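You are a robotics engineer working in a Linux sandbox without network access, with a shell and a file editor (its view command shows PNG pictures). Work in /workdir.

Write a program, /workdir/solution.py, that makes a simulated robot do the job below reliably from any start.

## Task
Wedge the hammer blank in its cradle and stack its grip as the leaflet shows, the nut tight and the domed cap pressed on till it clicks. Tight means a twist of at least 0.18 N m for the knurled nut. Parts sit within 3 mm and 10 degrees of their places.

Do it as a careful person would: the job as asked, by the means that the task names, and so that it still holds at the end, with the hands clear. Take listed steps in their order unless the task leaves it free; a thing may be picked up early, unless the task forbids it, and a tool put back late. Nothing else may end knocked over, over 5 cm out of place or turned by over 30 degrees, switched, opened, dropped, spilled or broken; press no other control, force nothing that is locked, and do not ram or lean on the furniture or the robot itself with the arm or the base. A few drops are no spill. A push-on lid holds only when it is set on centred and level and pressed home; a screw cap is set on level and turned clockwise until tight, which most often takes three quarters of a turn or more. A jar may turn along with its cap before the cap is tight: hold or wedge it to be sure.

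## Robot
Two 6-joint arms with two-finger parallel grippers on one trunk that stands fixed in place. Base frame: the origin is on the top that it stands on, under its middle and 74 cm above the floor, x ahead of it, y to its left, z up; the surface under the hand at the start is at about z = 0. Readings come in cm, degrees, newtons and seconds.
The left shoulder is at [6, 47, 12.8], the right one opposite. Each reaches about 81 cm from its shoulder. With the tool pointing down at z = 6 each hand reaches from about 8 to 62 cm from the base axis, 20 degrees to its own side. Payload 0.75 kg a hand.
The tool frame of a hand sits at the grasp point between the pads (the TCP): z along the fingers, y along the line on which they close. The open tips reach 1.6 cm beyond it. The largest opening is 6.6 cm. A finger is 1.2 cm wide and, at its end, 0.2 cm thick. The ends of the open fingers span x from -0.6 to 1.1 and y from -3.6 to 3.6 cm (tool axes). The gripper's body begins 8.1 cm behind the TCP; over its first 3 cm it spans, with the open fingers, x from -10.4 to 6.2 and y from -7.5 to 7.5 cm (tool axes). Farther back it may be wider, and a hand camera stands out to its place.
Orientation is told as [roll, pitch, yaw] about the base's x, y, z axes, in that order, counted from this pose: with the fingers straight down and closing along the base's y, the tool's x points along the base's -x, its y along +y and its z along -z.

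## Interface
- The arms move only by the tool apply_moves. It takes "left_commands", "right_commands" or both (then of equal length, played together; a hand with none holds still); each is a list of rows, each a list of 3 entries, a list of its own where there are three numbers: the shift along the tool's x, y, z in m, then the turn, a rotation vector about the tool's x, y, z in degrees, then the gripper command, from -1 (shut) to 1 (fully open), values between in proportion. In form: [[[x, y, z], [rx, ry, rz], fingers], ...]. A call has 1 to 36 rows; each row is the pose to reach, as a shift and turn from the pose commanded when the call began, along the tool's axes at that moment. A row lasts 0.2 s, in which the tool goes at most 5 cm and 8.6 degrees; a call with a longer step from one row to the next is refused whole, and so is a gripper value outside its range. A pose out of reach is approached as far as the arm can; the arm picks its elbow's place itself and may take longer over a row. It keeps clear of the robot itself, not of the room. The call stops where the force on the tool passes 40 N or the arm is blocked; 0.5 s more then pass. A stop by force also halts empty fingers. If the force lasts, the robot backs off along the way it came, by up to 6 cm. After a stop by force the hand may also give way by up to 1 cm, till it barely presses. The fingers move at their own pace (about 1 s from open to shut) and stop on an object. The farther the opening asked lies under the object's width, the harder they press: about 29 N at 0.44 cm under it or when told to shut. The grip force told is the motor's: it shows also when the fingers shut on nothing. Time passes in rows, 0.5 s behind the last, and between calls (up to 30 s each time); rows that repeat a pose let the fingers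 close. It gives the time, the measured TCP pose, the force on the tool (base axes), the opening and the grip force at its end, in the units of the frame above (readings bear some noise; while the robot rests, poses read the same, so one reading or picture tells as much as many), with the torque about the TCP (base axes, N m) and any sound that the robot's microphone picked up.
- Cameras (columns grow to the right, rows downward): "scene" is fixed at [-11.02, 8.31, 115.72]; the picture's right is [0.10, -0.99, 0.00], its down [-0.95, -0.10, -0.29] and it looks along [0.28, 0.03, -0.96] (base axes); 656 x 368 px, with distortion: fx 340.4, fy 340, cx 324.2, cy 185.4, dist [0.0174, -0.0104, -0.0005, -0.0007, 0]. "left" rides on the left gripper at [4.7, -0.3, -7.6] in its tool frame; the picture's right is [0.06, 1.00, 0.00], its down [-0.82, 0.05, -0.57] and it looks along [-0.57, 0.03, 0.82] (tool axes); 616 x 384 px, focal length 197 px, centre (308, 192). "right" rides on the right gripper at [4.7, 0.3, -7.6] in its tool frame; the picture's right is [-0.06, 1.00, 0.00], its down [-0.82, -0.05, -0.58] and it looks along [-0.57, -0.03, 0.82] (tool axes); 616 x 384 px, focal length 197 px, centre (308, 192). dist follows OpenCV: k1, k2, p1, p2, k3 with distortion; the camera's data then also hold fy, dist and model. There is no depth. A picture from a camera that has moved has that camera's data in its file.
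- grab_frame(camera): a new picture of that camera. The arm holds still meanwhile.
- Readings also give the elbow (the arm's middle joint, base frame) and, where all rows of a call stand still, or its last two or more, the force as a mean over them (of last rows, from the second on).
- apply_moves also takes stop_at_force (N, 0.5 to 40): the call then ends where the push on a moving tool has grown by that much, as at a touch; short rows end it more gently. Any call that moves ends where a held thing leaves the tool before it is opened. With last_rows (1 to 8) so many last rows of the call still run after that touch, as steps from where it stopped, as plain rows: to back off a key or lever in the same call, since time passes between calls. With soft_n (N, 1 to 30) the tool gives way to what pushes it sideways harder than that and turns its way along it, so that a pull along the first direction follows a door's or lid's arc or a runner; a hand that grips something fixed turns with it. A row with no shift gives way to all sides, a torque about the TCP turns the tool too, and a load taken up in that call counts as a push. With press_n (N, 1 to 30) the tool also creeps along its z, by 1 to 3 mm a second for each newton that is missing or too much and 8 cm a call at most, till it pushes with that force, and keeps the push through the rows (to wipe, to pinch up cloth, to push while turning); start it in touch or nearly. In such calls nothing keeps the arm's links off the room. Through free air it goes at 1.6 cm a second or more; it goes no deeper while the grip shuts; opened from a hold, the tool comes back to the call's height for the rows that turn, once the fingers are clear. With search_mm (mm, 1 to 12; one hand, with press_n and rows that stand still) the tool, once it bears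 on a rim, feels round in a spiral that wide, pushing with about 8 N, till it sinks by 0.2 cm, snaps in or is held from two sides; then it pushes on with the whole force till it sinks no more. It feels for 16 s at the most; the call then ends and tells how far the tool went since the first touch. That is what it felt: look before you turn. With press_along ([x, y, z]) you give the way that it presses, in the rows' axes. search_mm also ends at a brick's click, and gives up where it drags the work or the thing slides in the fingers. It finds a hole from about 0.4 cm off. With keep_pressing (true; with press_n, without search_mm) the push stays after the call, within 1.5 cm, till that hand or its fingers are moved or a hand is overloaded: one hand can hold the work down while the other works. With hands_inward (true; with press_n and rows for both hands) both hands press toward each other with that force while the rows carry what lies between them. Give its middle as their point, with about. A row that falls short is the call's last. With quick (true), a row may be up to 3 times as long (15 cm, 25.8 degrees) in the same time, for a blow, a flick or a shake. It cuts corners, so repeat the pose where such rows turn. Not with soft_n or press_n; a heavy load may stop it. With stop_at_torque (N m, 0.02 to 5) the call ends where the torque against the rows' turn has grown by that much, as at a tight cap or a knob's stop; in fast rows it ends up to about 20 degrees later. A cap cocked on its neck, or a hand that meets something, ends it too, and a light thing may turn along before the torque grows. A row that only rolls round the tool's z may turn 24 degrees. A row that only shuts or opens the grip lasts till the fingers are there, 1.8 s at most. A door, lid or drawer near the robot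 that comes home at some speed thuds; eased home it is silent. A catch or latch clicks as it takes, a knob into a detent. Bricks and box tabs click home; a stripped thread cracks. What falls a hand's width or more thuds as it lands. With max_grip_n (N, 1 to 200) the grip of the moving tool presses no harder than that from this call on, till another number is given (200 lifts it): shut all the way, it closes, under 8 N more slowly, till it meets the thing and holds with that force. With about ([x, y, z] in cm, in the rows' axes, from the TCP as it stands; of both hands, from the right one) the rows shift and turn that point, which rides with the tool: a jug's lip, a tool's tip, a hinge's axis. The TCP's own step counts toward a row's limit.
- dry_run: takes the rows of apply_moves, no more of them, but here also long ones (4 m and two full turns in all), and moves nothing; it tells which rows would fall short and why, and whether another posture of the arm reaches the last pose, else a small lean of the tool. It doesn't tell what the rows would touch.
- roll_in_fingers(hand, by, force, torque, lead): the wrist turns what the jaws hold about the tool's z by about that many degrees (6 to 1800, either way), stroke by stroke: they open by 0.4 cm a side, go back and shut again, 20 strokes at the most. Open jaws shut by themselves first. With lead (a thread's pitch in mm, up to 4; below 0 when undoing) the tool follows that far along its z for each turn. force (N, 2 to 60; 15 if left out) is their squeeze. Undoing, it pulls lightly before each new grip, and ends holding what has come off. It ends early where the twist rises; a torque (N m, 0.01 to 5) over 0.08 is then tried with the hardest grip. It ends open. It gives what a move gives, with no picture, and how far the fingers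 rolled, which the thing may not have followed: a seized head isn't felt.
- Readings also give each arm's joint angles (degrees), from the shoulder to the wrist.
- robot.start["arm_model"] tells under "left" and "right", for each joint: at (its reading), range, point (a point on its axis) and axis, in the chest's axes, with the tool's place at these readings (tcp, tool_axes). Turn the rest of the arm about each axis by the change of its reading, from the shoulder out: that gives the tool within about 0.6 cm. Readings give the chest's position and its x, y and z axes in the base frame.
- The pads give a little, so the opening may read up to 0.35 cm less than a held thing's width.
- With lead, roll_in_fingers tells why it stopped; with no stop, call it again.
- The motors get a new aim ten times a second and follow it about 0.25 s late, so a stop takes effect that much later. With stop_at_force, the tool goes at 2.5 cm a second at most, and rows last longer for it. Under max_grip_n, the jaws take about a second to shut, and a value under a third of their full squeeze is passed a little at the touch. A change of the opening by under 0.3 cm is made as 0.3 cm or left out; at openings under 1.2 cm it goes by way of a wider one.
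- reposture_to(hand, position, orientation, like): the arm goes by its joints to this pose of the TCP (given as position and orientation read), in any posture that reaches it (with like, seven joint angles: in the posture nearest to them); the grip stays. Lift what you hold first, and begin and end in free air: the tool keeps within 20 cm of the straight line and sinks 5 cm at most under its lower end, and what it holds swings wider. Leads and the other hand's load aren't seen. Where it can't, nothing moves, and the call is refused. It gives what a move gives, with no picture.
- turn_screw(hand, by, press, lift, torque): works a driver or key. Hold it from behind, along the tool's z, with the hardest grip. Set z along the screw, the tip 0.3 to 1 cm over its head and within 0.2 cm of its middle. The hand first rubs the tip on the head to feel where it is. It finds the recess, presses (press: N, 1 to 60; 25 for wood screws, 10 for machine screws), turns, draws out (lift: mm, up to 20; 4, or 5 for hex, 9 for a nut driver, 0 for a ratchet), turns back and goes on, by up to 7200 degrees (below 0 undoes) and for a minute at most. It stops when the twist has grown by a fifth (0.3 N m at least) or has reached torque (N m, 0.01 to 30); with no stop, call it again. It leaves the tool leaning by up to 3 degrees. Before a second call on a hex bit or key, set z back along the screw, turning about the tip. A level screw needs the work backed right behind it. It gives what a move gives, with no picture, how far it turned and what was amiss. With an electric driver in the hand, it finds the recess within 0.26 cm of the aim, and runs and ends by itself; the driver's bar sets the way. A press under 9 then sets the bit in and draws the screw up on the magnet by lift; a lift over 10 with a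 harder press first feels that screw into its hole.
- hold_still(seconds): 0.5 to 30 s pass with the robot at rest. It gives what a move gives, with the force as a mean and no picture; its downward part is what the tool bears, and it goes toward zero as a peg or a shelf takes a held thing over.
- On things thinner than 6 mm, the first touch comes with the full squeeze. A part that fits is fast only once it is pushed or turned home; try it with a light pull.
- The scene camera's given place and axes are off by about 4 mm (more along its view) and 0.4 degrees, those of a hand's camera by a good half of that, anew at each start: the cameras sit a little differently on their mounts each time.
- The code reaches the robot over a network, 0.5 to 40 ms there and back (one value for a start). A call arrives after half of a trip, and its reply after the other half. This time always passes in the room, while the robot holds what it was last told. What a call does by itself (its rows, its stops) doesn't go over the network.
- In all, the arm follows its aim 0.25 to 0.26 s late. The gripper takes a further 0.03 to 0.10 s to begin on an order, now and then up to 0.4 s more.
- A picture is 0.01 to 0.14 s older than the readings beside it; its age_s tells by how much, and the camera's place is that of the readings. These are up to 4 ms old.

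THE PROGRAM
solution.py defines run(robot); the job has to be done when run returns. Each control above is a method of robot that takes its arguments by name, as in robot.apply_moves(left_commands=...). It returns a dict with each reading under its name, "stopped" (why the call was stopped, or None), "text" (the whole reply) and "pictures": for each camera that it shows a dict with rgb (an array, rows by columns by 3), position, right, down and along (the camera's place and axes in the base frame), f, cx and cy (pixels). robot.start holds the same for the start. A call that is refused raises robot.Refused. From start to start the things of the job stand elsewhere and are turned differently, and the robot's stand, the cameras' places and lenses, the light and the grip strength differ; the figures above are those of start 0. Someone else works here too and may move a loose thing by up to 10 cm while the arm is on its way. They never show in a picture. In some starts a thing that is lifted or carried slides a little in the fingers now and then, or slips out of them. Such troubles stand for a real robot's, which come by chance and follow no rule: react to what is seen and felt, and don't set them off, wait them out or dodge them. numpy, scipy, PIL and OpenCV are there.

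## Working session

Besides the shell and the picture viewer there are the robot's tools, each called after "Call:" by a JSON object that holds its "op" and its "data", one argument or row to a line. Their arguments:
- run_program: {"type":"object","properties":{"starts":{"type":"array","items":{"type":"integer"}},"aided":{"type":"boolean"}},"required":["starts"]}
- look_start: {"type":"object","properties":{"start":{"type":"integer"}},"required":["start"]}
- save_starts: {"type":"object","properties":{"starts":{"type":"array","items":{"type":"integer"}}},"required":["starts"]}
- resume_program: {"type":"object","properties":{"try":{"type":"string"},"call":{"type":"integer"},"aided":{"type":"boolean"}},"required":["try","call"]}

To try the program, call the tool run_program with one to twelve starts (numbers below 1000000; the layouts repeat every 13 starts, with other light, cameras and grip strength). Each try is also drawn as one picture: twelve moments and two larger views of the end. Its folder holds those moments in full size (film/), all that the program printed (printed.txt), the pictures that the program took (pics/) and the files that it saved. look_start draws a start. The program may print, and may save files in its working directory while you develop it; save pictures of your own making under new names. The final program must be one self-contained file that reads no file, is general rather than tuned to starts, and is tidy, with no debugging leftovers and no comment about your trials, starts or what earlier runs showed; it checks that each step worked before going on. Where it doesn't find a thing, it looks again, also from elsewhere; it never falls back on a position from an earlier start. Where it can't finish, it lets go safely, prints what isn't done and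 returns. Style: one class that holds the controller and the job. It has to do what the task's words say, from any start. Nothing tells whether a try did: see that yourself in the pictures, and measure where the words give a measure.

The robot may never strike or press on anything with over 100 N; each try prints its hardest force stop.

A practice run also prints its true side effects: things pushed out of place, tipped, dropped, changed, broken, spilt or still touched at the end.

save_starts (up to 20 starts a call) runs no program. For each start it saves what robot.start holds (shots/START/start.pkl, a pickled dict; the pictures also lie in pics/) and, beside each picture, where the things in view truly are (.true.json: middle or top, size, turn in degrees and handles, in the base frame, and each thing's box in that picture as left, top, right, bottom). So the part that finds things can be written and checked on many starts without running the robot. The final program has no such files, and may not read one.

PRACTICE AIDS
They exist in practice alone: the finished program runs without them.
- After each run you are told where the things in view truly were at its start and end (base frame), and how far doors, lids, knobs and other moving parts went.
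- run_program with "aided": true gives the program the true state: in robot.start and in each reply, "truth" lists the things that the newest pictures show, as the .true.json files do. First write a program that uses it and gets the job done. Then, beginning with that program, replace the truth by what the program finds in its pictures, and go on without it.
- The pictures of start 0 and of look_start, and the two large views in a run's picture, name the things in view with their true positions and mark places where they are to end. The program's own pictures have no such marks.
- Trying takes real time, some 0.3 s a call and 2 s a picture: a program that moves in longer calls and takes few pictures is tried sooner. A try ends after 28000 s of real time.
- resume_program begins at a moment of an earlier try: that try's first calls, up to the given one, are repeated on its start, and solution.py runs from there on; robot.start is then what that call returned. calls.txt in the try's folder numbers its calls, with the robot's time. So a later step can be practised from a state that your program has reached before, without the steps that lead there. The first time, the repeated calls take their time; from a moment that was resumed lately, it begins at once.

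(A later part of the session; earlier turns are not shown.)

```bash
cd /workdir && cat dev/build.sh dev/mk.sh dev/mkm.sh dev/full.py dev/e24.py && wc -l dev/src/*.py && ls runs | tail -20
```

```text
cd /workdir; cat dev/src/*.py > dev/main.py
# usage: sh dev/mk.sh experiment.py [checkpoint.pkl]
cd /workdir; sh dev/build.sh
( cat dev/main.py; python -c "
import sys,zlib,base64
print('\nCHECKPOINT=%r'%(base64.b64encode(zlib.compress(open(sys.argv[1],'rb').read())).decode() if len(sys.argv)>1 else None))" $2; cat dev/devbase.py $1 dev/harness.py ) > solution.py
python -c "import solution" && echo built
# usage: sh dev/mkm.sh experiment.py cp1.pkl cp2.pkl ...   (checkpoint chosen by the robot's time)
cd /workdir; sh dev/build.sh; e=$1; shift
( cat dev/main.py; python -c "
import sys,zlib,base64,re,os
D={}
for p in sys.argv[1:]:
    n=int(p.split('_')[-1][:-4]); t=[float(l.split()[1]) for l in open(os.path.dirname(p)+'/notes.txt',errors='ignore') if 0] or float(next(l for l in open(os.path.dirname(p)+'/notes.txt') if l.startswith(str(n)+' ') and 'CHECKPOINT' in l).split()[1][:-1])
    import pickle; d=pickle.load(open(p,'rb')); D[int(re.search(r'start(\d+)',p)[1])]=(t,d['command']['left'][:3,3].tolist()+d['command']['right'][:3,3].tolist(),base64.b64encode(zlib.compress(open(p,'rb').read())).decode())
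print('\nCHECKPOINT=None\nMANY=%r'%D)" "$@"; cat dev/devbase.py $e dev/harness.py ) > solution.py
python -c "import solution" && echo built
class Dev(DevBase):
    def main(s):
        if CHECKPOINT:
            survey=s.survey; eh=s.empty_hand
            def once(): s.survey=survey
            s.survey=once
        s.run()
        s.note('END',s.todo); s.robot.grab_frame(camera='scene')
ORDER={65:['wedge','leather','bone'],66:['wedge','leather','cap'],67:['wedge'],68:['horn'],69:['wedge','leather'],71:['wedge','leather','leather'],73:['wedge','leather','nut','horn'],75:['wedge','leather','pommel','nut','cap']}
class Enough(Exception): pass
class Dev(DevBase):
    def find_parts(s,maps):
        super().find_parts(maps); s.note('POSES',[(t.kind,t.pose[:3,3].round(1).tolist(),t.pose[:3,2].round(2).tolist()) for t in s.things if t.kind in s.todo and not upright(t.pose)])
        return any(t.kind==s.todo[0] and not upright(t.pose) for t in s.things) or s.todo[0] not in s.missing()
    def plan_trip(s,thing):
        if thing.kind!='wedge' and thing.rested: raise Enough
        t=super().plan_trip(thing); z=(t.start@t.grasp.pose)[:3,2]; s.note('grasp',t.grasp.width if t.goal!='room' else 'hook',z,t.start[:3,3],t.start[:3,2])
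        if thing.kind!='wedge' and t.goal=='berth' and upright(t.start): raise Enough
        return t
    def main(s):
        for kind in ORDER[s.number]:
            s.todo.remove(kind); s.todo.insert(0,kind); s.setbacks=1; s.tried=[]; s.note('=====',kind)
            while s.setbacks<5:
                try:
                    for h in HANDS: s.empty_hand(h)
                    s.survey(); s.step(); break
                except Setback as e: s.note('SETBACK',e); s.setbacks+=1
                except Enough: s.note('ENOUGH'); break
        s.retire(); s.robot.grab_frame(camera='scene')
   436 dev/src/a_geometry.py
   133 dev/src/b_pictures.py
   279 dev/src/c_filter.py
   250 dev/src/d_finding.py
   254 dev/src/e_motion.py
   155 dev/src/f_plan.py
   116 dev/src/g_handle.py
   301 dev/src/h_job.py
  1924 total
039_start69
039_start71
039_start73
039_start75
040_start66
041_start69
042_start78
042_start79
042_start80
042_start81
042_start82
042_start83
042_start84
042_start85
042_start86
042_start87
043_start79
043_start80
043_start82
043_start84
```

```bash
cd /workdir && cat dev/src/a_geometry.py dev/src/b_pictures.py
```

```text
"""Wedge the hammer blank in its cradle, stack its grip, tighten the nut and press the cap on.

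Lengths are in cm and angles in radians unless said otherwise; poses are 4 x 4 matrices.
Every picture refines one Kalman filter that holds the errors of both arms and the poses of the things.
"""
import re
from collections import Counter
from functools import cache
from itertools import product
from types import SimpleNamespace

import cv2
import numpy as np
from scipy.optimize import linear_sum_assignment
from scipy.sparse.csgraph import dijkstra
from scipy.spatial.transform import Rotation

DEG = np.pi / 180
HANDS = ("left", "right")
SIDE = {"left": 1, "right": -1}


# ---------------------------------------------------------------- poses

def pose(place=(0, 0, 0), turn=None, yaw=0.0):
    T = np.eye(4)
    T[:3, :3] = about_z(yaw) if turn is None else turn
    T[:3, 3] = place
    return T


def about_z(angle):
    c, s, o = np.cos(angle), np.sin(angle), np.zeros(np.shape(angle))
    return np.stack([c, -s, o, s, c, o, o, o, o + 1], -1).reshape(o.shape + (3, 3))


def about_y(angle):
    c, s, o = np.cos(angle), np.sin(angle), np.zeros(np.shape(angle))
    return np.stack([c, o, s, o, o + 1, o, -s, o, c], -1).reshape(o.shape + (3, 3))


def inverse(T):
    return pose(-T[:3, :3].T @ T[:3, 3], T[:3, :3].T)


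def apply(T, points):
    """Points carried by a pose, or by each of a stack of poses."""
    return np.asarray(points) @ np.swapaxes(T[..., :3, :3], -1, -2) + (T[:3, 3] if T.ndim == 2 else T[:, None, :3, 3])


def nudge(x):
    """The pose of a shift and a rotation vector."""
    return pose(x[:3], cv2.Rodrigues(np.array(x[3:], float))[0])


def offset(A, B):
    """The shift and rotation vector that lead from pose A to pose B, in the axes of A."""
    T = inverse(A) @ B
    return np.r_[T[:3, 3], Rotation.from_matrix(T[:3, :3]).as_rotvec()]


def carried_over(T):
    """The matrix that turns a small nudge of a frame into that of a pose which rides with it."""
    back = T[:3, :3].T
    return np.block([[back, back @ np.cross(T[:3, 3], np.eye(3))], [np.zeros((3, 3)), back]])


def shifted(T, shift):
    return pose(T[:3, 3] + shift, T[:3, :3])


def raised(T, height):
    return shifted(T, (0, 0, height))


def backed(T, distance):
    """A tool pose drawn back along its fingers."""
    return T @ pose((0, 0, -distance))


def between(A, B, share):
    step = offset(A, B)
    return A @ nudge(step * share)


def heading(T):
    return np.arctan2(T[1, 0], T[0, 0])


def aim(place, yaw, tilt=0.0):
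    """A tool pose: fingers down and tilted toward yaw, the camera behind them (degrees)."""
    return pose(place, about_z(yaw * DEG) @ about_y(np.pi - tilt * DEG))


# ---------------------------------------------------------------- arms

SHOULDER = {hand: np.array([6, 47 * SIDE[hand], 12.8]) for hand in HANDS}
UPPER_ARM, ELBOW_CRANK, FOREARM, WRIST_TO_TCP = 30.0, 5.95, 30.0, 20.0
LOWEST, HIGHEST = np.array([[-150, -70, 24, -160, 12, -168], [150, 66, 159, 160, 120, 168]]) * DEG
SAG = np.array([0, -0.63, -0.55, 0, 0, 0]) * DEG                    # how far a joint's aim leads it at rest,
PLAY = np.array([0.32, 0.37, 0.55, 0.19, 0.18, 0.41]) * DEG         # and how much farther before it moves


def joint_slack(joints):
    """How far each joint is from the nearer end of its range."""
    return np.minimum(joints - LOWEST, HIGHEST - joints)


def forward(hand, joints):
    """Tool pose and the corners of the arm (crank, elbow, wrist) for one posture or a stack of them."""
    q = np.moveaxis(np.asarray(joints), -1, 0)
    R = about_z(q[0]) @ about_y(q[1])
    crank = SHOULDER[hand] + UPPER_ARM * R[..., 2]
    elbow = crank + ELBOW_CRANK * R[..., 0]
    R = R @ about_y(q[2])
    wrist = elbow + FOREARM * R[..., 2]
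    R = R @ about_z(q[3]) @ about_y(q[4]) @ about_z(q[5])
    T = np.zeros(R.shape[:-2] + (4, 4))
    T[..., :3, :3], T[..., :3, 3], T[..., 3, 3] = R, wrist + WRIST_TO_TCP * R[..., 2], 1
    return T, (crank, elbow, wrist)


def backward(hand, T):
    """The elbow-up posture that reaches a tool pose; a pose out of reach gives a straight elbow."""
    x, y, z = T[:3, 3] - WRIST_TO_TCP * T[:3, 2] - SHOULDER[hand]
    upper, crank = np.hypot(UPPER_ARM, ELBOW_CRANK), np.arctan2(ELBOW_CRANK, UPPER_ARM)
    bend = np.arccos(np.clip((x * x + y * y + z * z - upper ** 2 - FOREARM ** 2) / (2 * upper * FOREARM), -1, 1))
    waist = np.arctan2(y, x)
    shoulder = np.arctan2(np.hypot(x, y), z) - np.arctan2(FOREARM * np.sin(bend), upper + FOREARM * np.cos(bend)) - crank
    M = (about_z(waist) @ about_y(shoulder + bend + crank)).T @ T[:3, :3]
    return np.array([waist, shoulder, bend + crank, np.arctan2(M[1, 2], M[0, 2]),
                     np.arccos(np.clip(M[2, 2], -1, 1)), np.arctan2(M[2, 1], -M[2, 0])])


# ---------------------------------------------------------------- shapes

def box(x0, x1, y0, y1, z):
    return np.array([[x1, y0, z], [x1, y1, z], [x0, y1, z], [x0, y0, z]], float)


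def rectangle(length, width, z):
    return box(-length / 2, length / 2, -width / 2, width / 2, z)


def bevelled(length, width, bevel, z):
    a, b = length / 2, width / 2
    half = np.array([[a, bevel - b], [a, b - bevel], [a - bevel, b], [bevel - a, b]])
    return np.c_[np.r_[half, -half], np.full(8, z)]


def oval(length, width, z, corners=32):
    t = np.arange(corners) * 2 * np.pi / corners
    return np.c_[length / 2 * np.cos(t), width / 2 * np.sin(t), np.full(corners, z)]


def solid(low, high, smooth=False, hide=""):
    """The convex body between two outlines.

    An edge is its two ends, the normals of its two faces, and whether it shows only as a silhouette;
    hide names the edges that never show: those of the low or the high outline, or the side ones.
    """
    low2, high2 = np.roll(low, -1, 0), np.roll(high, -1, 0)
    end = np.cross(low[1] - low[0], low[2] - low[1])
    normals = np.r_[np.cross(low2 + high2 - low - high, high + high2 - low - low2), [end, end]]
    on_face, corners = np.r_[low, low[:1], high[:1]], np.r_[low, high]
    normals *= (np.sign(((on_face - corners.mean(0)) * normals).sum(1)) / np.linalg.norm(normals, axis=1))[:, None]
    sides, zero = normals[:-2], np.zeros((len(low), 1))
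    edges = {"low": np.c_[low, low2, sides, zero + normals[-2], zero],
             "high": np.c_[high, high2, sides, zero + normals[-1], zero],
             "side": np.c_[low, high, sides, np.roll(sides, 1, 0), zero + smooth]}
    return SimpleNamespace(normals=normals, depths=(normals * on_face).sum(1), corners=corners,
                           frame=np.concatenate(list(edges.values())),
                           edges=[rows for name, rows in edges.items() if name not in hide])


def along_edges(edges, counts):
    """Evenly spread points on edges, and the direction of the edge at each."""
    index = np.repeat(np.arange(len(edges)), counts)
    share = (np.arange(len(index)) - np.repeat(np.cumsum(counts) - counts, counts) + 0.5) / counts[index]
    step = edges[index, 3:6] - edges[index, :3]
    return edges[index, :3] + step * share[:, None], step


def shape(*solids, lines=(), spacing=0.6):
    """A thing made of convex bodies, with lines on its level faces and a cloud of points for clearance checks."""
    edges = [rows for part in solids for rows in part.edges]
    edges += [np.c_[line[:-1], line[1:], np.tile([0, 0, 1, 0, 0, 1, 0], (len(line) - 1, 1))] for line in lines]
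    frame = np.concatenate([part.frame for part in solids])
    counts = np.floor(np.linalg.norm(frame[:, 3:6] - frame[:, :3], axis=1) / spacing).astype(int)
    corners = np.concatenate([part.corners for part in solids])
    cloud = np.r_[corners, along_edges(frame, counts)[0]]
    cloud = cloud[np.sort(np.unique(np.round(cloud / spacing * 1.3), axis=0, return_index=True)[1])]
    middle = (corners.min(0) + corners.max(0)) / 2
    return SimpleNamespace(solids=solids, edges=np.concatenate(edges), corners=corners, cloud=cloud, middle=middle,
                           size=np.ptp(corners, axis=0), radius=np.linalg.norm(corners - middle, axis=1).max())


def loop(outline):
    return np.r_[outline, outline[:1]]


def disc(kind, z=0.0, hide=""):
    length, width, height = RINGS[kind]
    return solid(oval(length, width, z), oval(length, width, z + height), True, hide)


def ring(kind):
    return shape(disc(kind), lines=[loop(rectangle(1.2, 0.7, RINGS[kind][2]))])


def stack_height(stack):
    """The height on the blank of the top of a stack of rings."""
    return SHOULDER_Z + sum(RINGS[kind][2] for kind in stack)


def head_section(x, side):
    return bevelled(side, side, 0.4, x)[:, ::-1] + (0, 0, 1.3)


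def card(width):
    """A standing card, with its origin in the middle of its front foot and x toward its back."""
    return shape(solid(box(0, 19.3, -width / 2, width / 2, 0), box(9.5, 9.8, -width / 2, width / 2, 26.5)), spacing=1.2)


def cradle():
    """The bolted block, with its origin under the pocket and y toward the wedge's notch."""
    top = RIM_Z
    pocket = [(4.33, -1.38), (4.33, 1.38), (1.88, 1.38), (1.88, 2.95), (-1.88, 2.95), (-1.88, 1.38), (-4.33, 1.38), (-4.33, -1.38)]
    tab = np.array([[6.18, -1.22, 0.1], [8.43, -1.22, 0.1], [8.43, 1.22, 0.1], [6.18, 1.22, 0.1]])
    strap = solid(rectangle(16.86, 2.44, 0), rectangle(16.86, 2.44, 0.1), hide="low high side")
    return shape(solid(box(-6.18, 6.18, -2.97, 4.58, 0), box(-6.18, 6.18, -2.97, 4.58, top)), strap,
                 lines=[loop(np.c_[pocket, np.full(8, top)]), tab, tab * [-1, 1, 1]])


def blank(stack=()):
    """The blank as it stands on its head, with some rings on its tang."""
    rings = [disc(kind, stack_height(stack[:k]), "low" * (k > 0) + "high" * (kind in stack[k + 1:k + 2])) for k, kind in enumerate(stack)]
    return shape(solid(head_section(-4, 2.6), head_section(4, 2.6), hide="low high"), *rings,
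                 *(solid(head_section(4 * end, 2.6), head_section(4.25 * end, 2.2), hide="low") for end in (-1, 1)),
                 solid(rectangle(2.15, 1.38, 2.6), rectangle(1.68, 1.25, 4.05), hide="high"),
                 solid(rectangle(1.68, 1.25, 4.05), rectangle(2.0, 1.25, SHOULDER_Z), hide="low"),
                 solid(bevelled(1.1, 0.6, 0.1, SHOULDER_Z), bevelled(1.1, 0.6, 0.1, TANG_Z), True, hide="high"),
                 solid(bevelled(1.1, 0.6, 0.1, TANG_Z), bevelled(0.6, 0.6, 0.15, TANG_Z + 0.5), True, hide="low high"),
                 solid(oval(0.6, 0.6, TANG_Z + 0.5, 12), oval(0.6, 0.6, STUD_Z - 0.2, 12), True, hide="low high"),
                 solid(oval(0.6, 0.6, STUD_Z - 0.2, 12), oval(0.4, 0.4, STUD_Z, 12), True, hide="low"))


FLOOR_Z, RIM_Z, NOTCH_Y = 0.8, 2.77, 2.12            # in the cradle: the pocket's floor and rim, the middle of the wedge
SHOULDER_Z, TANG_Z, STUD_Z = 5.5, 15.8, 18.85        # on the blank: the grip's seat, the flat tang's end, the stud's tip
RINGS = {"guard": (4.0, 3.0, 0.8), "horn": (3.2, 2.6, 1.0), "fiber": (3.2, 2.6, 0.8), "leather": (3.45, 2.73, 1.1),
         "bone": (3.6, 2.95, 1.2), "pommel": (4.0, 3.2, 1.0), "nut": (2.55, 2.55, 1.2)}
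SHAPES = {
    "cradle": cradle(),
    "blank": blank(),
    "leaflet": card(42),
    "chart": card(20),
    "wedge": shape(solid(rectangle(3.6, 1.4, 0.3), rectangle(3.6, 1.6, 4.6), hide="low"),
                   solid(rectangle(3.3, 1.1, 0), rectangle(3.6, 1.4, 0.3), hide="high side")),
    "wedge ends": shape(solid(rectangle(3.3, 1.1, 0), rectangle(3.5, 1.3, 0.2), True, hide="low high"),
                        solid(rectangle(3.6, 1.6, 4.35), rectangle(3.6, 1.6, 4.55), True, hide="low high")),
    **{kind: ring(kind) for kind in RINGS},
    "nut": shape(solid(oval(2.55, 2.55, 0.05), oval(2.55, 2.55, 1.15), True), lines=[loop(oval(0.76, 0.76, 1.2, 16))]),
    "cap": shape(solid(oval(1.6, 1.6, 0, 20), oval(1.6, 1.6, 1.0, 20), True, hide="high"),
                 solid(oval(1.6, 1.6, 1.0, 20), oval(0.68, 0.68, 1.6, 20), True, hide="low")),
}
GRIP = ("guard", "horn", "fiber", "leather", "leather", "bone", "leather", "leather", "fiber", "horn", "pommel")
SMALL_PARTS = ("wedge", *GRIP, "nut", "cap")
KINDS = tuple(dict.fromkeys(SMALL_PARTS))
ROUND = ("nut", "cap")
CARDS = ("leaflet", "chart")

# The robot's own fixed parts: the camera post between the arms and the foot of each arm.
STAND = [solid(oval(10.6, 10.6, 0, 12), oval(10.6, 10.6, 6.3, 12)), solid(oval(6.8, 6.8, 6.3, 12), oval(6.8, 6.8, 10.8, 12)),
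         solid(oval(4.8, 4.8, 10, 8) - (0.5, 0, 0), oval(4.8, 4.8, 30, 8) - (6.9, 0, 0)),
         *(solid(oval(20.4, 20.4, 0, 12) + (*place[:2], 0), oval(20.4, 20.4, 2.5, 12) + (*place[:2], 0)) for place in SHOULDER.values())]

OPEN = 6.6
PAD = np.array([0.3, 0, 1.1])           # the middle of the pads' last centimetre, in the tool frame


def fingers(opening):
    """The two fingers in the tool frame."""
    def section(side, x0, x1, y0, y1, z):
        return box(x0, x1, *sorted(side * (opening / 2 + np.array([y0, y1]))), z)
    parts = []
    for side in (-1, 1):
        parts += [solid(section(side, -0.15, 0.85, 0, 0.23, 1.6), section(side, -2.7, 2.3, 0.4, 2.9, -5.6)),
                  solid(section(side, 1.0, 2.5, 0.4, 2.3, -4.2), section(side, -2.2, 3.1, 0.4, 2.7, -5.1)),
                  solid(section(side, -2.5, 3.1, 0.4, 2.7, -5.1), section(side, -2.5, 3.1, 0.4, 2.7, -8.1))]
    return parts


def open_jaws():
    """The straight edges that a hand's camera sees of its open fingers, in the tool frame."""
    ends = np.array([[(-0.33, 0.04, 1.03), (-2.62, 0.68, -5.25)], [(0.83, 0.23, 1.56), (1.85, 2.43, -3.53)],
                     [(-0.06, 0.75, -5.59), (-1.57, 0.73, -5.6)], [(0, 0, 1.6), (0.75, 0, 1.6)]]) + (0, OPEN / 2, 0)
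    edges = np.c_[np.r_[ends, ends * (1, -1, 1)].reshape(8, 6), np.tile([0, 0, -1, 0, 0, -1, 0], (8, 1))]
    return SimpleNamespace(solids=(), edges=edges, middle=np.zeros(3), size=np.full(3, 12.0), radius=0)


def block(x0, x1, half, z0, z1):
    return solid(box(x0, x1, -half, half, z0), box(x0, x1, -half, half, z1))


# The gripper behind its fingers: the rail, the housing, the camera and the motor.
BODY = shape(block(-2.5, 3.1, 7.5, -8.1, -11), block(-10.4, 0, 2.3, -8.5, -12.5), block(0, 6.2, 1.5, -7.4, -10.5),
             block(-3.5, 3.5, 3.5, -10.5, -17), spacing=1.3)
FINGER = shape(*fingers(0)[3:], spacing=0.7)
SHAPES["jaws"] = open_jaws()


def depth_in(parts, points):
    """How far points lie outside the nearest of some convex bodies; below zero inside."""
    return np.min([(points @ part.normals.T - part.depths).max(-1) for part in parts], axis=0)


def from_post(points):
    """How far points lie from the camera post."""
    x, y, z = np.moveaxis(points, -1, 0)
    return np.min([np.maximum(np.hypot(x, y) - 5.1, z - 6.3), np.maximum(np.hypot(x, y) - 3.1, z - 10.5),
                   np.hypot(x + 0.5 + np.clip(z - 10, 0, 40) * 0.32, y) - 2.2], axis=0)


def from_own_arm(hand, postures, points):
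    """How far points that ride with the tool lie from what the robot keeps them off by its readings: post, base and upper arm."""
    T, (crank, _, _) = forward(hand, postures)
    points = apply(T, points)
    around, upper = points - SHOULDER[hand], (crank - SHOULDER[hand])[:, None] / UPPER_ARM
    radius, z = np.hypot(around[..., 0], around[..., 1]), points[..., 2]
    along = np.clip((around * upper).sum(2, keepdims=True), 0, UPPER_ARM)
    return np.min([from_post(points), np.maximum(radius - 11.6, abs(z - 6) - 3), np.maximum(radius - 6.5, z - 16),
                   np.linalg.norm(around - along * upper, axis=2) - 4.8], axis=0)


def hidden(parts, eye, points, grow=-0.03):
    """Whether convex bodies stand between an eye and each of the points."""
    out = np.zeros(len(points), bool)
    for part in parts:
        near = points @ part.normals.T - part.depths - grow
        far = eye @ part.normals.T - part.depths - grow
        cross = near / np.where(near == far, 1e-9, near - far)
        enters = np.where((near > 0) & (far <= 0), cross, 0).max(1)
        leaves = np.where((near <= 0) & (far > 0), cross, 1).min(1)
        out |= (enters < leaves) & ~((near > 0) & (far > 0)).any(1)
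    return out


# ---------------------------------------------------------------- grasps

DROP_Z = STUD_Z - 7.8                   # as low as the gripper's body lets it bring a ring; it slides the rest
THREAD, PITCH = 0.6, 0.1                # how far the nut runs on its thread, and how far in a turn
STROKE = 155                            # how far the wrist rolls to either side, in degrees
DRAG = 7                                # how far a part is drawn out of a tight corner
PEEK = np.array([1.8, 0, 0])            # how far beyond the stud a thing waits, so that the camera sees both


def release(kind):
    """How much wider than a thing the fingers open to let it go; there is little room beside the wedge."""
    return 0.4 if kind == "wedge" else 0.7


def flipped(kind, T):
    """A part's pose turned end for end."""
    return T @ pose((0, 0, SHAPES[kind].size[2]), about_y(np.pi))


def same_poses(kind, T):
    """The poses that cannot be told from this one."""
    poses = [T @ pose(yaw=yaw * DEG) for yaw in range(0, 360, 15 if kind in ROUND else 180)]
    if kind in RINGS and abs(T[2, 2]) < 0.7:
        poses += [flipped(kind, same) for same in poses]
    return poses


def to_origin(kind, T):
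    """The shift that brings a part in some pose to rest on the bench over the origin; for the blank, its head."""
    centre = (0, 0, 1.3) if kind == "blank" else SHAPES[kind].middle
    return pose(-np.r_[apply(T, centre)[:2], apply(T, SHAPES[kind].corners)[:, 2].min()])


def falls(kind):
    """The poses in which a part may come to rest at the origin after a fall: on a side, or propped on another part."""
    sides = {"wedge": ((88.7, 0), (0, 90)), "blank": ((93, 0),)}.get(kind, ((90, 0),))
    poses = [nudge(np.r_[0, 0, 0, side, 0] * DEG) for side in sides]
    return [to_origin(kind, T) @ T for T in poses] + [pose((0, 0, 0.8))] * (kind in RINGS)


def upright(T):
    """Whether a pose stands on the bench the right way up."""
    return T[2, 2] > 0.999 and abs(T[2, 3]) < 0.1


@cache
def grasps(kind, use="fit"):
    """Ways to hold a thing, as tool poses in its frame: to fit it, to stand it on the bench, or to shift it as it has fallen."""
    size, ways, loose = SHAPES[kind].size, [], use == "stand"

    def add(x, z, yaw, tilt, width, strain, rise):
        ways.append(SimpleNamespace(pose=aim((x, 0, z), yaw, tilt) @ pose(-PAD * (kind != "nut", 1, 1)), width=width,
                                    opening=width + 1.6, release=width + release(kind), strain=strain, rise=rise))

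    if use == "shift":
        holds = {"blank": [(0, 3.6, 90, 1.85)], "wedge": [(0, 2.6, 90, 3.6), (0.9, 2.6, 0, 1.5)], "cap": [(0, 0.55, 0, 1.6)]}
        for (x, z, yaw, width), side, lean in product(holds.get(kind, []), (-1, 1), (-30, -15, 0, 15, 30)):
            add(-x * side, z, yaw, side * 90 + lean, width, abs(lean) / 50, 4)
    elif kind == "blank":
        for tilt in (-15, 0, 15, 30):
            add(0, 13.8, 0, tilt, 0.58, abs(tilt) / 40, 6.5)
        for tilt in (-60, -55, -50) * loose:
            add(0, 4.1, 90, tilt, 1.8, 1.5, 4)
    elif kind == "wedge":
        for tilt in (-55, -50, -45, -40, -30, -15, 0, 15, 30, 40, 45, 50, 55, 60):
            add(0, 3.7, 90, tilt, 3.6, abs(tilt) / 150, 4)
            for x in (0, 1.2, 1.5):
                add(-x * np.sign(tilt), 3.7, 0, tilt, 1.56, 0.6 + abs(tilt) / 150 + x / 10, 4)
    else:
        tilts = (-45, -35, -25, -12, 0, 12, 25, 35, 45, 55) if loose else {"nut": (0,), "cap": (0, 10, 20)}.get(kind, (-20, -10, 0, 10, 20, 30))
        for tilt, yaw in product(tilts, range(-75, 91, 15) if loose and kind not in ROUND else (0,)):
            z = 0.15 + 0.5 * np.cos(tilt * DEG) + 0.5 * abs(np.sin(tilt * DEG))
            width = np.hypot(size[0] * np.sin(yaw * DEG), size[1] * np.cos(yaw * DEG))
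            add(0, z, yaw, tilt, width, abs(tilt - (0 if kind in ROUND else 12)) / 50 + min(abs(yaw), 120 - abs(yaw)) / 100, 3.5)
    return ways


def hooks(ring):
    """Ways to set a corner of the shut fingertips on top of a ring's middle, as tool poses in its frame."""
    ways, (_, width, height) = [], ring.model.size
    top = apply(ring.pose, ring.model.middle) + (0, 0, min(width, height / max(abs(ring.pose[2, 2]), 0.1)) / 2)
    for yaw, tilt, roll in product(range(0, 360, 15), (15, 30, 45), range(0, 360, 45)):
        T = aim((0, 0, 0), yaw, tilt) @ pose(yaw=roll * DEG)
        tip = apply(T, box(-0.15, 0.85, -0.2, 0.2, 1.6))
        lowest = tip[tip[:, 2] < tip[:, 2].min() + 0.01].mean(0)
        ways.append(SimpleNamespace(pose=inverse(ring.pose) @ shifted(T, top - lowest), opening=0, strain=abs(tilt - 25) / 50, rise=3.5))
    return ways


# ---------------------------------------------------------------- pictures

CELL, MAP_CORNER, MAP_SHAPE = 0.15, np.array([-12.0, -60.0]), (400, 800)     # the bench seen from above: rows x, columns y
MAP_X, MAP_Y = np.indices(MAP_SHAPE, np.float32) * CELL + MAP_CORNER.astype(np.float32)[:, None, None]
ON_BENCH = (MAP_X > -6.5) & (MAP_X < 47) & (abs(MAP_Y) < np.where(MAP_X > 14, 55, np.where(MAP_X > -2, 44, 40)))

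# The tones of each part against those of the bare bench, and the tones that glare gives to any part.
TONES = {"wedge": (0.73, 0.38, 0.25), "guard": (1.0, 0.9, 0.2), "horn": (0.25, 0, -0.55), "fiber": (1.38, 0.04, -0.25),
         "leather": (0.96, 0.43, -0.07), "bone": (0.38, 0.1, 0.8), "pommel": (0.3, 0, 0.55), "nut": (1.0, 0.9, 0.2), "cap": (0.23, 0, 0)}
GLARE = np.array([0.12, -0.05, 0.25])
LEAST_MERIT = 4.0                       # of edges and tones together, for a spot to count as a part


def project(lens, points):
    return points[..., :2] / np.maximum(points[..., 2:], 0.3) * lens[0] + lens[1:]


def pixels(image, where):
    """The image's values at an array of (column, row) places."""
    where = where.astype(np.float32)
    return cv2.remap(image, where[..., 0], where[..., 1], cv2.INTER_LINEAR, borderMode=cv2.BORDER_REPLICATE)


def outline_points(model, seen, lens, step=3.0):
    """Points on the edges of a model that a camera sees, every few pixels, and the edges' directions."""
    eye, edges = inverse(seen)[:3, 3], model.edges
    first, second = (((eye - edges[:, :3]) * edges[:, k:k + 3]).sum(1) for k in (6, 9))
    shows = np.where(edges[:, 12] > 0, first * second < 0, (first > 0) | (second > 0))
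    length = np.linalg.norm(project(lens, apply(seen, edges[:, :3])) - project(lens, apply(seen, edges[:, 3:6])), axis=1)
    points, directions = along_edges(edges, np.where(shows, np.clip(np.round(length / step), 1, 60), 0).astype(int))
    free = ~hidden(model.solids, eye, points) & (apply(seen, points)[:, 2] > 2)
    return points[free], directions[free]


def edge_lines(seen, lens, points, directions):
    """Where edge points lie in the picture, their normals, and how a nudge of the model moves them along these."""
    inside = apply(seen, points)
    where = project(lens, inside)
    tangent = project(lens, inside + 1e-3 * directions @ seen[:3, :3].T) - where
    normal = tangent[:, ::-1] * [1, -1] / (np.linalg.norm(tangent, axis=1, keepdims=True) + 1e-12)
    slope = np.c_[normal, -(normal * inside[:, :2]).sum(1) / inside[:, 2]] * lens[0] / inside[:, 2:] @ seen[:3, :3]
    return where, normal, np.c_[slope, np.cross(points, slope)]


def edge_profiles(view, where, normal, reach):
    """Edge strength along each normal at half-pixel steps; 1 stands for a plain edge."""
    steps = np.arange(-reach - 1, reach + 1.01, 0.5)
    line = where[:, None] + normal[:, None] * steps[:, None]
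    tangent = (normal[:, ::-1] * [1, -1])[:, None]
    colour = sum(pixels(view.image, line + k * tangent) for k in (-1.2, 0, 1.2)) / 3
    light = np.linalg.norm(colour[:, 1:-1], axis=2).mean(1, keepdims=True)
    plain = 0.5 + 1.5 * view.grain + 0.02 * np.maximum(light - 1.4 * view.black, 0)
    return steps[1:-1], np.linalg.norm(colour[:, 2:] - colour[:, :-2], axis=2) / plain


def nearest_edges(view, where, normal, reach):
    """The distance to the likeliest edge along each normal, and its strength."""
    steps, strength = edge_profiles(view, where, normal, reach)
    peak = (strength[:, 1:-1] >= strength[:, :-2]) & (strength[:, 1:-1] > strength[:, 2:])
    merit = np.sqrt(strength[:, 1:-1]) * peak * np.exp(-0.5 * (steps[1:-1] / (0.8 * reach)) ** 2)
    k, i = merit.argmax(1) + 1, np.arange(len(where))
    a, b, c = strength[i, k - 1], strength[i, k], strength[i, k + 1]
    found = merit.max(1) > 0
    return found * (steps[k] + 0.25 * (a - c) / np.minimum(a - 2 * b + c, -1e-6)), found * b


def agreement(gap, strength):
    """The share of edge points that lie on a plain edge."""
    return (np.clip(strength - 0.4, 0, 1) * np.exp(-0.5 * (gap / 0.7) ** 2)).sum() / max(len(gap), 1)


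def ends_agreement(view, seen):
    """How well the wedge's chamfered foot and square top suit the picture."""
    where, normal, _ = edge_lines(seen, view.lens, *outline_points(SHAPES["wedge ends"], seen, view.lens, 0.7))
    return agreement(*nearest_edges(view, where, normal, 3)) if len(where) else 0


def grain(image):
    """The usual step in colour from one pixel to the next."""
    return np.median(np.linalg.norm(np.diff(cv2.blur(image, (1, 3)), axis=1), axis=2))


def tones(view, where):
    """Red against cyan, green against blue and lightness, on log scales: shadows change only the last."""
    r, g, b = np.moveaxis(np.log(np.maximum(pixels(view.image, where) - 0.8 * view.black + 5, 4)), 2, 0)
    return np.dstack([r - (g + b) / 2, g - b, (r + g + b) / 3])


def tone_merit(kind, tone):
    """How well a tone suits a kind of part, under any amount of glare: 0 at best."""
    glare = np.linspace(0, 1, 11)
    miss = (tone - TONES[kind] - np.outer(glare, GLARE - TONES[kind])) / (0.12, 0.08, 0.22)
    return -1.3 * np.log1p(((miss ** 2).sum(1) + glare * (1 if kind in ("guard", "nut", "bone", "pommel") else 8 * glare)).min())


def spottiness(marks, size):
    """How much a map bulges in its flattest direction, at some size; edges and lines give nothing."""
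    scale = size / CELL
    smooth = cv2.GaussianBlur(marks.astype(np.float32), (0, 0), scale)
    xx, yy, xy = (cv2.Sobel(smooth, -1, a, b) / 4 * scale ** 2 for a, b in ((2, 0), (0, 2), (1, 1)))
    return -(xx + yy) / 2 - np.hypot((xx - yy) / 2, xy) - 0.5 * scale * np.hypot(*np.gradient(smooth))


def level(T):
    """The nearest pose that stands upright on the bench."""
    return pose((*T[:2, 3], 0), yaw=heading(T))


def best_of(guesses):
    """Of some guesses that begin with their merit, the one with the highest."""
    return max(guesses, key=lambda guess: guess[0])


def best_rectangle(inside, outside, length, width, allowed, yaws, back=np.inf):
    """How well and at which pose a rectangle best covers one map, with a rim on another that runs so far back."""
    shrink, rim = 2, 1.2
    inside, outside, allowed = (cv2.resize(m.astype(np.float32), None, fx=1 / shrink, fy=1 / shrink,
                                           interpolation=cv2.INTER_AREA) for m in (inside, outside, allowed))
    half = int(np.hypot(length / 2 + rim, width / 2 + rim) / CELL / shrink) + 1
    x, y = np.mgrid[-half:half + 1, -half:half + 1] * CELL * shrink
    best = (-np.inf, None)
    for yaw in yaws:
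        along = x * np.cos(yaw) + y * np.sin(yaw)
        out = np.maximum(abs(along) - length / 2, abs(y * np.cos(yaw) - x * np.sin(yaw)) - width / 2)
        merit = sum(cv2.filter2D(image, -1, (kernel / kernel.sum()).astype(np.float32), borderType=cv2.BORDER_CONSTANT)
                    for image, kernel in ((inside, out < 0), (outside, (out > 0.2) & (out < rim) & (along < back)))) / 2
        merit[allowed < 0.5] = -1
        cell = np.unravel_index(merit.argmax(), merit.shape)
        if merit[cell] > best[0]:
            best = (float(merit[cell]), pose((*(MAP_CORNER + (np.array(cell) * shrink + (shrink - 1) / 2) * CELL), 0), yaw=yaw))
    return best
```

```bash
cd /workdir && cat dev/src/c_filter.py
```

```text
# ---------------------------------------------------------------- the job

# Expected errors of an arm's readings: joint zeros, the place of its base, the mount of its camera.
ARM_DOUBT = np.r_[np.array([0.5, 0.5, 0.6, 2.5, 2.5, 2.5]) * DEG, 0.5, 0.5, 0.3, np.full(3, 0.3 * DEG),
                  0.16, 0.16, 0.35, np.full(3, 0.22 * DEG)]
ARM_DRIFT = np.r_[np.array([0.02, 0.02, 0.03, 0.05, 0.05, 0.05]) * DEG, np.full(3, 0.015), np.zeros(9)]


def doubt(x, y, z, roll, pitch, yaw):
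    """Standard deviations of a pose, from cm and degrees."""
    return np.array([x, y, z, roll * DEG, pitch * DEG, yaw * DEG])


def lying(shift, yaw):
    """The doubt of a thing that rests on the bench."""
    return doubt(shift, shift, 0.005, 0.05, 0.05, yaw)


def askew(shift, turn):
    """The doubt of a fallen thing."""
    return doubt(shift, shift, shift, turn, turn, turn)


SLIDE = doubt(0.5, 0.05, 0.5, 1, 8, 1)                  # how a thing may slide between the pads, in the tool frame
KNOCK = doubt(0.3, 0.3, 0.1, 1, 1, 3)                   # how a thing that is not held may be nudged
HOME = {hand: aim((27, 37 * SIDE[hand], 29), -15 * SIDE[hand]) for hand in HANDS}

# Two rounds of viewpoints over the bench for the left hand (x, y, z, yaw, tilt); the right hand mirrors them.
ROUNDS = (((17, 14, 27, -90, 0), (22, 14, 29, 0, 0), (14, 12, 26, -135, 0), (8, 20, 26, -90, -10), (18, 27, 28, -80, -15)),
          ((29, 20, 27, -135, 0), (28, 10, 26, -170, 0), (4, 20, 26, -150, -10), (27, 32, 28, -170, 10), (24, 26, 27, 45, 0)))
PATIENCE = 7                                            # setbacks in one step before the job is given up


class Thing:
    """A thing on the bench, in a hand or placed in the job; slot is where its pose stands in the filter."""

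    def __init__(self, kind, T, slot=None):
        self.kind, self.model, self.pose, self.slot = kind, SHAPES[kind], T, slot
        self.holder, self.placed, self.rested, self.lay = None, False, False, T


class Setback(Exception):
    """A step did not work out."""


def eased(rows):
    """Shares of a way, row by row, that start and end gently and gain at most 1 / rows in a row."""
    count = int(np.ceil(rows + min(rows, 2))) or 1
    steps = np.minimum(np.minimum(np.arange(count), np.arange(count)[::-1]) + 1, 3)
    return np.cumsum(steps) / steps.sum()


def shortest_way(nodes, leeway, wanted):
    """Indices of the shortest chain from node 0 to node 1 with enough leeway; only the links of promising chains are tested."""
    lengths = np.linalg.norm(nodes[:, None] - nodes, axis=2) + 8
    for _ in range(10 * len(nodes)):
        before = dijkstra(lengths, indices=0, return_predecessors=True)[1]
        if before[1] < 0:
            break
        way = [1]
        while way[0] != 0:
            way.insert(0, before[way[0]])
        blocked = next((link for link in zip(way, way[1:]) if leeway(*link) < wanted), None)
        if blocked is None:
            return way
        lengths[blocked] = np.inf
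    return None


class HammerJob:
    def __init__(self, robot):
        self.robot = robot
        self.reply = robot.start
        self.random = np.random.default_rng(0)
        self.errors = {hand: np.zeros(18) for hand in HANDS}
        self.covariance = np.diag(np.tile(ARM_DOUBT ** 2, 2))
        self.mount = {hand: inverse(self.read_pose(hand)) @ self.told_camera(robot.start["pictures"][hand]) for hand in HANDS}
        self.last_look = {hand: self.joints(hand) for hand in HANDS}
        self.calibrated = set()
        self.things = []
        self.jaws = {hand: OPEN for hand in HANDS}
        self.command, self.lead, self.came = {}, {}, {hand: [] for hand in HANDS}
        for hand in HANDS:
            self.guess_command(hand)
        self.todo, self.stack = ["blank", *SMALL_PARTS], ()
        self.tried, self.close_views, self.clicked, self.setbacks = [], [], False, 0

    # ------------------------------------------------------------ where the hands truly are

    def read_pose(self, hand):
        turn = Rotation.from_euler("xyz", self.reply[hand + "_orientation"], degrees=True).as_matrix()
        return pose(self.reply[hand + "_position"], turn @ about_y(np.pi))

    @staticmethod
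    def told_camera(picture):
        axes = np.c_[picture["right"], picture["down"], picture["along"]]
        return pose(picture["position"], Rotation.from_matrix(axes).as_matrix())

    def joints(self, hand):
        return backward(hand, self.read_pose(hand))

    def opening(self, hand):
        return self.reply[hand + "_grip_width"]

    @staticmethod
    def base_error(hand, errors):
        return pose(SHOULDER[hand]) @ nudge(errors[6:12]) @ pose(-SHOULDER[hand])

    def tool(self, hand, joints=None, errors=None):
        """The true tool pose at these joint readings."""
        joints = self.joints(hand) if joints is None else joints
        errors = self.errors[hand] if errors is None else errors
        return self.base_error(hand, errors) @ forward(hand, joints + errors[:6])[0]

    def posture(self, hand, T):
        """The joint readings at which the tool truly has this pose."""
        return backward(hand, inverse(self.base_error(hand, self.errors[hand])) @ T) - self.errors[hand][:6]

    def camera_on_tool(self, hand, errors=None):
        return self.mount[hand] @ nudge((self.errors[hand] if errors is None else errors)[12:])

    def camera(self, view, errors=None):
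        return self.tool(view.hand, view.joints, errors) @ self.camera_on_tool(view.hand, errors)

    # ------------------------------------------------------------ where the things are

    def add_thing(self, kind, T, spread):
        thing = Thing(kind, T, len(self.covariance))
        self.covariance = np.pad(self.covariance, (0, 6))
        self.things.append(thing)
        self.put(thing, T, spread)
        return thing

    def forget(self, thing):
        self.things.remove(thing)
        for axis in (0, 1):
            self.covariance = np.delete(self.covariance, np.arange(6) + thing.slot, axis)
        for other in self.things:
            other.slot -= 6 * (other.slot > thing.slot)

    def put(self, thing, T, spread, holder=None):
        """Start afresh with a thing's pose: in the base frame, or in the tool frame of the hand that holds it."""
        thing.pose, thing.holder = T, holder
        own = slice(thing.slot, thing.slot + 6)
        self.covariance[own], self.covariance[:, own] = 0, 0
        self.loosen(thing, spread)

    def loosen(self, thing, spread):
        own = np.arange(thing.slot, thing.slot + 6)
        self.covariance[own, own] += spread ** 2

    def where(self, thing):
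        return thing.pose if thing.holder is None else self.tool(thing.holder) @ thing.pose

    def the(self, kind):
        return next((thing for thing in self.things if thing.kind == kind), None)

    def seen_pose(self, view, thing, errors=None):
        """A thing's pose in the frame of a view's camera."""
        if thing.holder == view.hand:
            return inverse(self.camera_on_tool(view.hand, errors)) @ thing.pose
        return inverse(self.camera(view, errors)) @ self.where(thing)

    def look(self, hand):
        picture = self.robot.grab_frame(camera=hand)["pictures"][hand]
        joints = backward(hand, self.told_camera(picture) @ inverse(self.mount[hand]))
        own = np.arange(18) + 18 * HANDS.index(hand)
        self.covariance[own, own] += ARM_DRIFT ** 2 * min(1, abs(joints - self.last_look[hand]).max() / (30 * DEG))
        self.last_look[hand] = joints
        image = cv2.GaussianBlur(np.ascontiguousarray(picture["rgb"], np.float32), (0, 0), 0.6)
        return SimpleNamespace(hand=hand, joints=joints, image=image, grain=grain(image), black=float(np.percentile(image[::4, ::4], 1)),
                               lens=np.array([picture["f"], picture["cx"] - 0.5, picture["cy"] - 0.5]), fingers=fingers(self.opening(hand)))

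    def visible_edges(self, view, thing, seen):
        """Edge points of a thing that neither the fingers nor other things hide."""
        points, directions = outline_points(thing.model, seen, view.lens)
        inside = apply(seen, points)
        where = project(view.lens, inside)
        on_tool = self.camera_on_tool(view.hand)
        free = (where > 4).all(1) & (where < np.array(view.image.shape[1::-1]) - 5).all(1)
        free &= ~hidden(view.fingers, on_tool[:3, 3], apply(on_tool, inside), 0.1)
        to_camera = inverse(self.camera(view))
        for other in self.things:
            other_seen = to_camera @ self.where(other)
            centre, rays = apply(other_seen, other.model.middle), inside / np.linalg.norm(inside, axis=1)[:, None]
            near = free & (np.linalg.norm(np.cross(rays, centre), axis=1) < other.model.radius)
            if other is not thing and near.any():
                to_other = inverse(other_seen)
                free[near] = ~hidden(other.model.solids, to_other[:3, 3], apply(to_other, inside[near]))
        return points[free], directions[free]

    def rough_fit(self, view, points, directions, seen, spread):
        """Of many nudges drawn from the spread, the one that lays the most edge points on edges."""
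        where, normal, slopes = edge_lines(seen, view.lens, points, directions)
        reach = int(np.clip(3 * np.sqrt(((slopes @ spread) * slopes).sum(1).max()), 3, 30))
        steps, strength = edge_profiles(view, where, normal, reach)
        merit = np.tanh(strength / 2.5)
        root, best, index = np.linalg.cholesky(spread), np.zeros(6), np.arange(len(points))
        for scale in (1.3, 0.6, 0.3, 0.15):
            draws = best + np.r_[np.zeros((1, 6)), scale * self.random.standard_normal((500, 6))]
            column = np.clip(np.round((draws @ root.T @ slopes.T - steps[0]) * 2).astype(int), 0, len(steps) - 1)
            best = draws[(merit[index, column].mean(1) - 0.004 * (draws ** 2).sum(1)).argmax()]
        return root @ best

    def fit(self, view, thing, expected, spread):
        """Lay a thing's edges on the picture's, starting from a pose and its covariance."""
        seen, weight = expected, np.linalg.inv(spread)
        for stage, reach in enumerate((0, 4, 3, 2, 2)):
            if stage in (0, 1, 3):
                points, directions = self.visible_edges(view, thing, seen)
                if len(points) < 12:
                    return None
            if stage == 0:
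                seen = seen @ nudge(self.rough_fit(view, points, directions, seen, spread))
                continue
            where, normal, slopes = edge_lines(seen, view.lens, points, directions)
            gap, strength = nearest_edges(view, where, normal, reach)
            trust = np.clip(strength - 0.4, 0, 1)
            trust *= min(1, 40 / (trust.sum() + 1e-9)) / 0.45 ** 2
            moved, step = offset(expected, seen), np.zeros(6)
            for _ in range(4):
                w = trust / (1 + ((gap - slopes @ step) / (0.25 * reach)) ** 2)
                sharpness = weight + slopes.T @ (slopes * w[:, None])
                step = np.linalg.solve(sharpness, slopes.T @ (w * gap) - weight @ moved)
            seen = seen @ nudge(step)
        moved = offset(expected, seen)
        return SimpleNamespace(seen=seen, moved=moved, spread=np.linalg.inv(sharpness), match=agreement(gap - slopes @ step, strength),
                               count=len(points), surprise=moved @ weight @ moved)

    def expectation(self, view, thing):
        """A thing's pose in the camera, its slope with respect to the filter's state, and its covariance."""
        expected, errors = self.seen_pose(view, thing), self.errors[view.hand]
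        slope = np.zeros((6, len(self.covariance)))
        slope[:, thing.slot:thing.slot + 6] = np.eye(6)
        for k, step in enumerate(np.eye(18) * 1e-4):
            slope[:, 18 * HANDS.index(view.hand) + k] = offset(expected, self.seen_pose(view, thing, errors + step)) / 1e-4
        ray = thing.model.middle - inverse(expected)[:3, 3]
        spread = slope @ self.covariance @ slope.T + np.diag(doubt(0.01, 0.01, 0.01, 0.1, 0.1, 0.1) ** 2)
        spread[:3, :3] += 0.001 ** 2 * (ray @ ray) * np.eye(3) + (0.03 / thing.model.size.max()) ** 2 * np.outer(ray, ray)
        return expected, slope, spread

    def observe(self, view, thing, least=0.5):
        """Correct the filter by a thing's edges; False where the picture does not show it as expected."""
        if apply(self.seen_pose(view, thing), thing.model.middle)[2] < 3:
            return False
        expected, slope, spread = self.expectation(view, thing)
        found = self.fit(view, thing, expected, spread)
        self.note_fit(view, thing, found)
        if found is None or found.match < least or found.surprise > 30:
            return False
        gain = self.covariance @ slope.T @ np.linalg.inv(spread)
        self.correct(gain @ found.moved)
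        self.covariance -= gain @ (spread - found.spread) @ gain.T
        self.covariance = (self.covariance + self.covariance.T) / 2
        return True

    def follow(self, view, thing):
        """Observe a thing that may have slid in the fingers or been nudged."""
        expected, _, spread = self.expectation(view, thing)
        near = self.fit(view, thing, expected, spread)
        if near is None or near.match < 0.75:
            root = carried_over(shifted(thing.pose, (0, 0, -1))) * SLIDE if thing.holder else np.diag(KNOCK)
            fits = [self.fit(view, thing, expected, spread + root @ root.T) for _ in range(4)]
            far = max(filter(None, fits), key=lambda fit: (fit.match - 0.3) * fit.count, default=None)
            if far is not None and far.match > max(0.55, 0 if near is None else near.match + 0.1):
                self.note("SLID", thing.kind, near and near.match, far.match, far.moved[:3], far.moved[3:] / DEG)
                thing.pose = thing.pose @ nudge(far.moved)
                self.covariance[thing.slot:thing.slot + 6, thing.slot:thing.slot + 6] += root @ root.T / 16
        return self.observe(view, thing, 0.5 if thing.kind != "blank" else 0.33 if thing.placed else 0.4)

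    def correct(self, change):
        for k, hand in enumerate(HANDS):
            self.errors[hand] = self.errors[hand] + change[18 * k:18 * k + 18]
        for other in self.things:
            other.pose = other.pose @ nudge(change[other.slot:other.slot + 6])

    def note_fit(self, view, thing, found):
        pass
```

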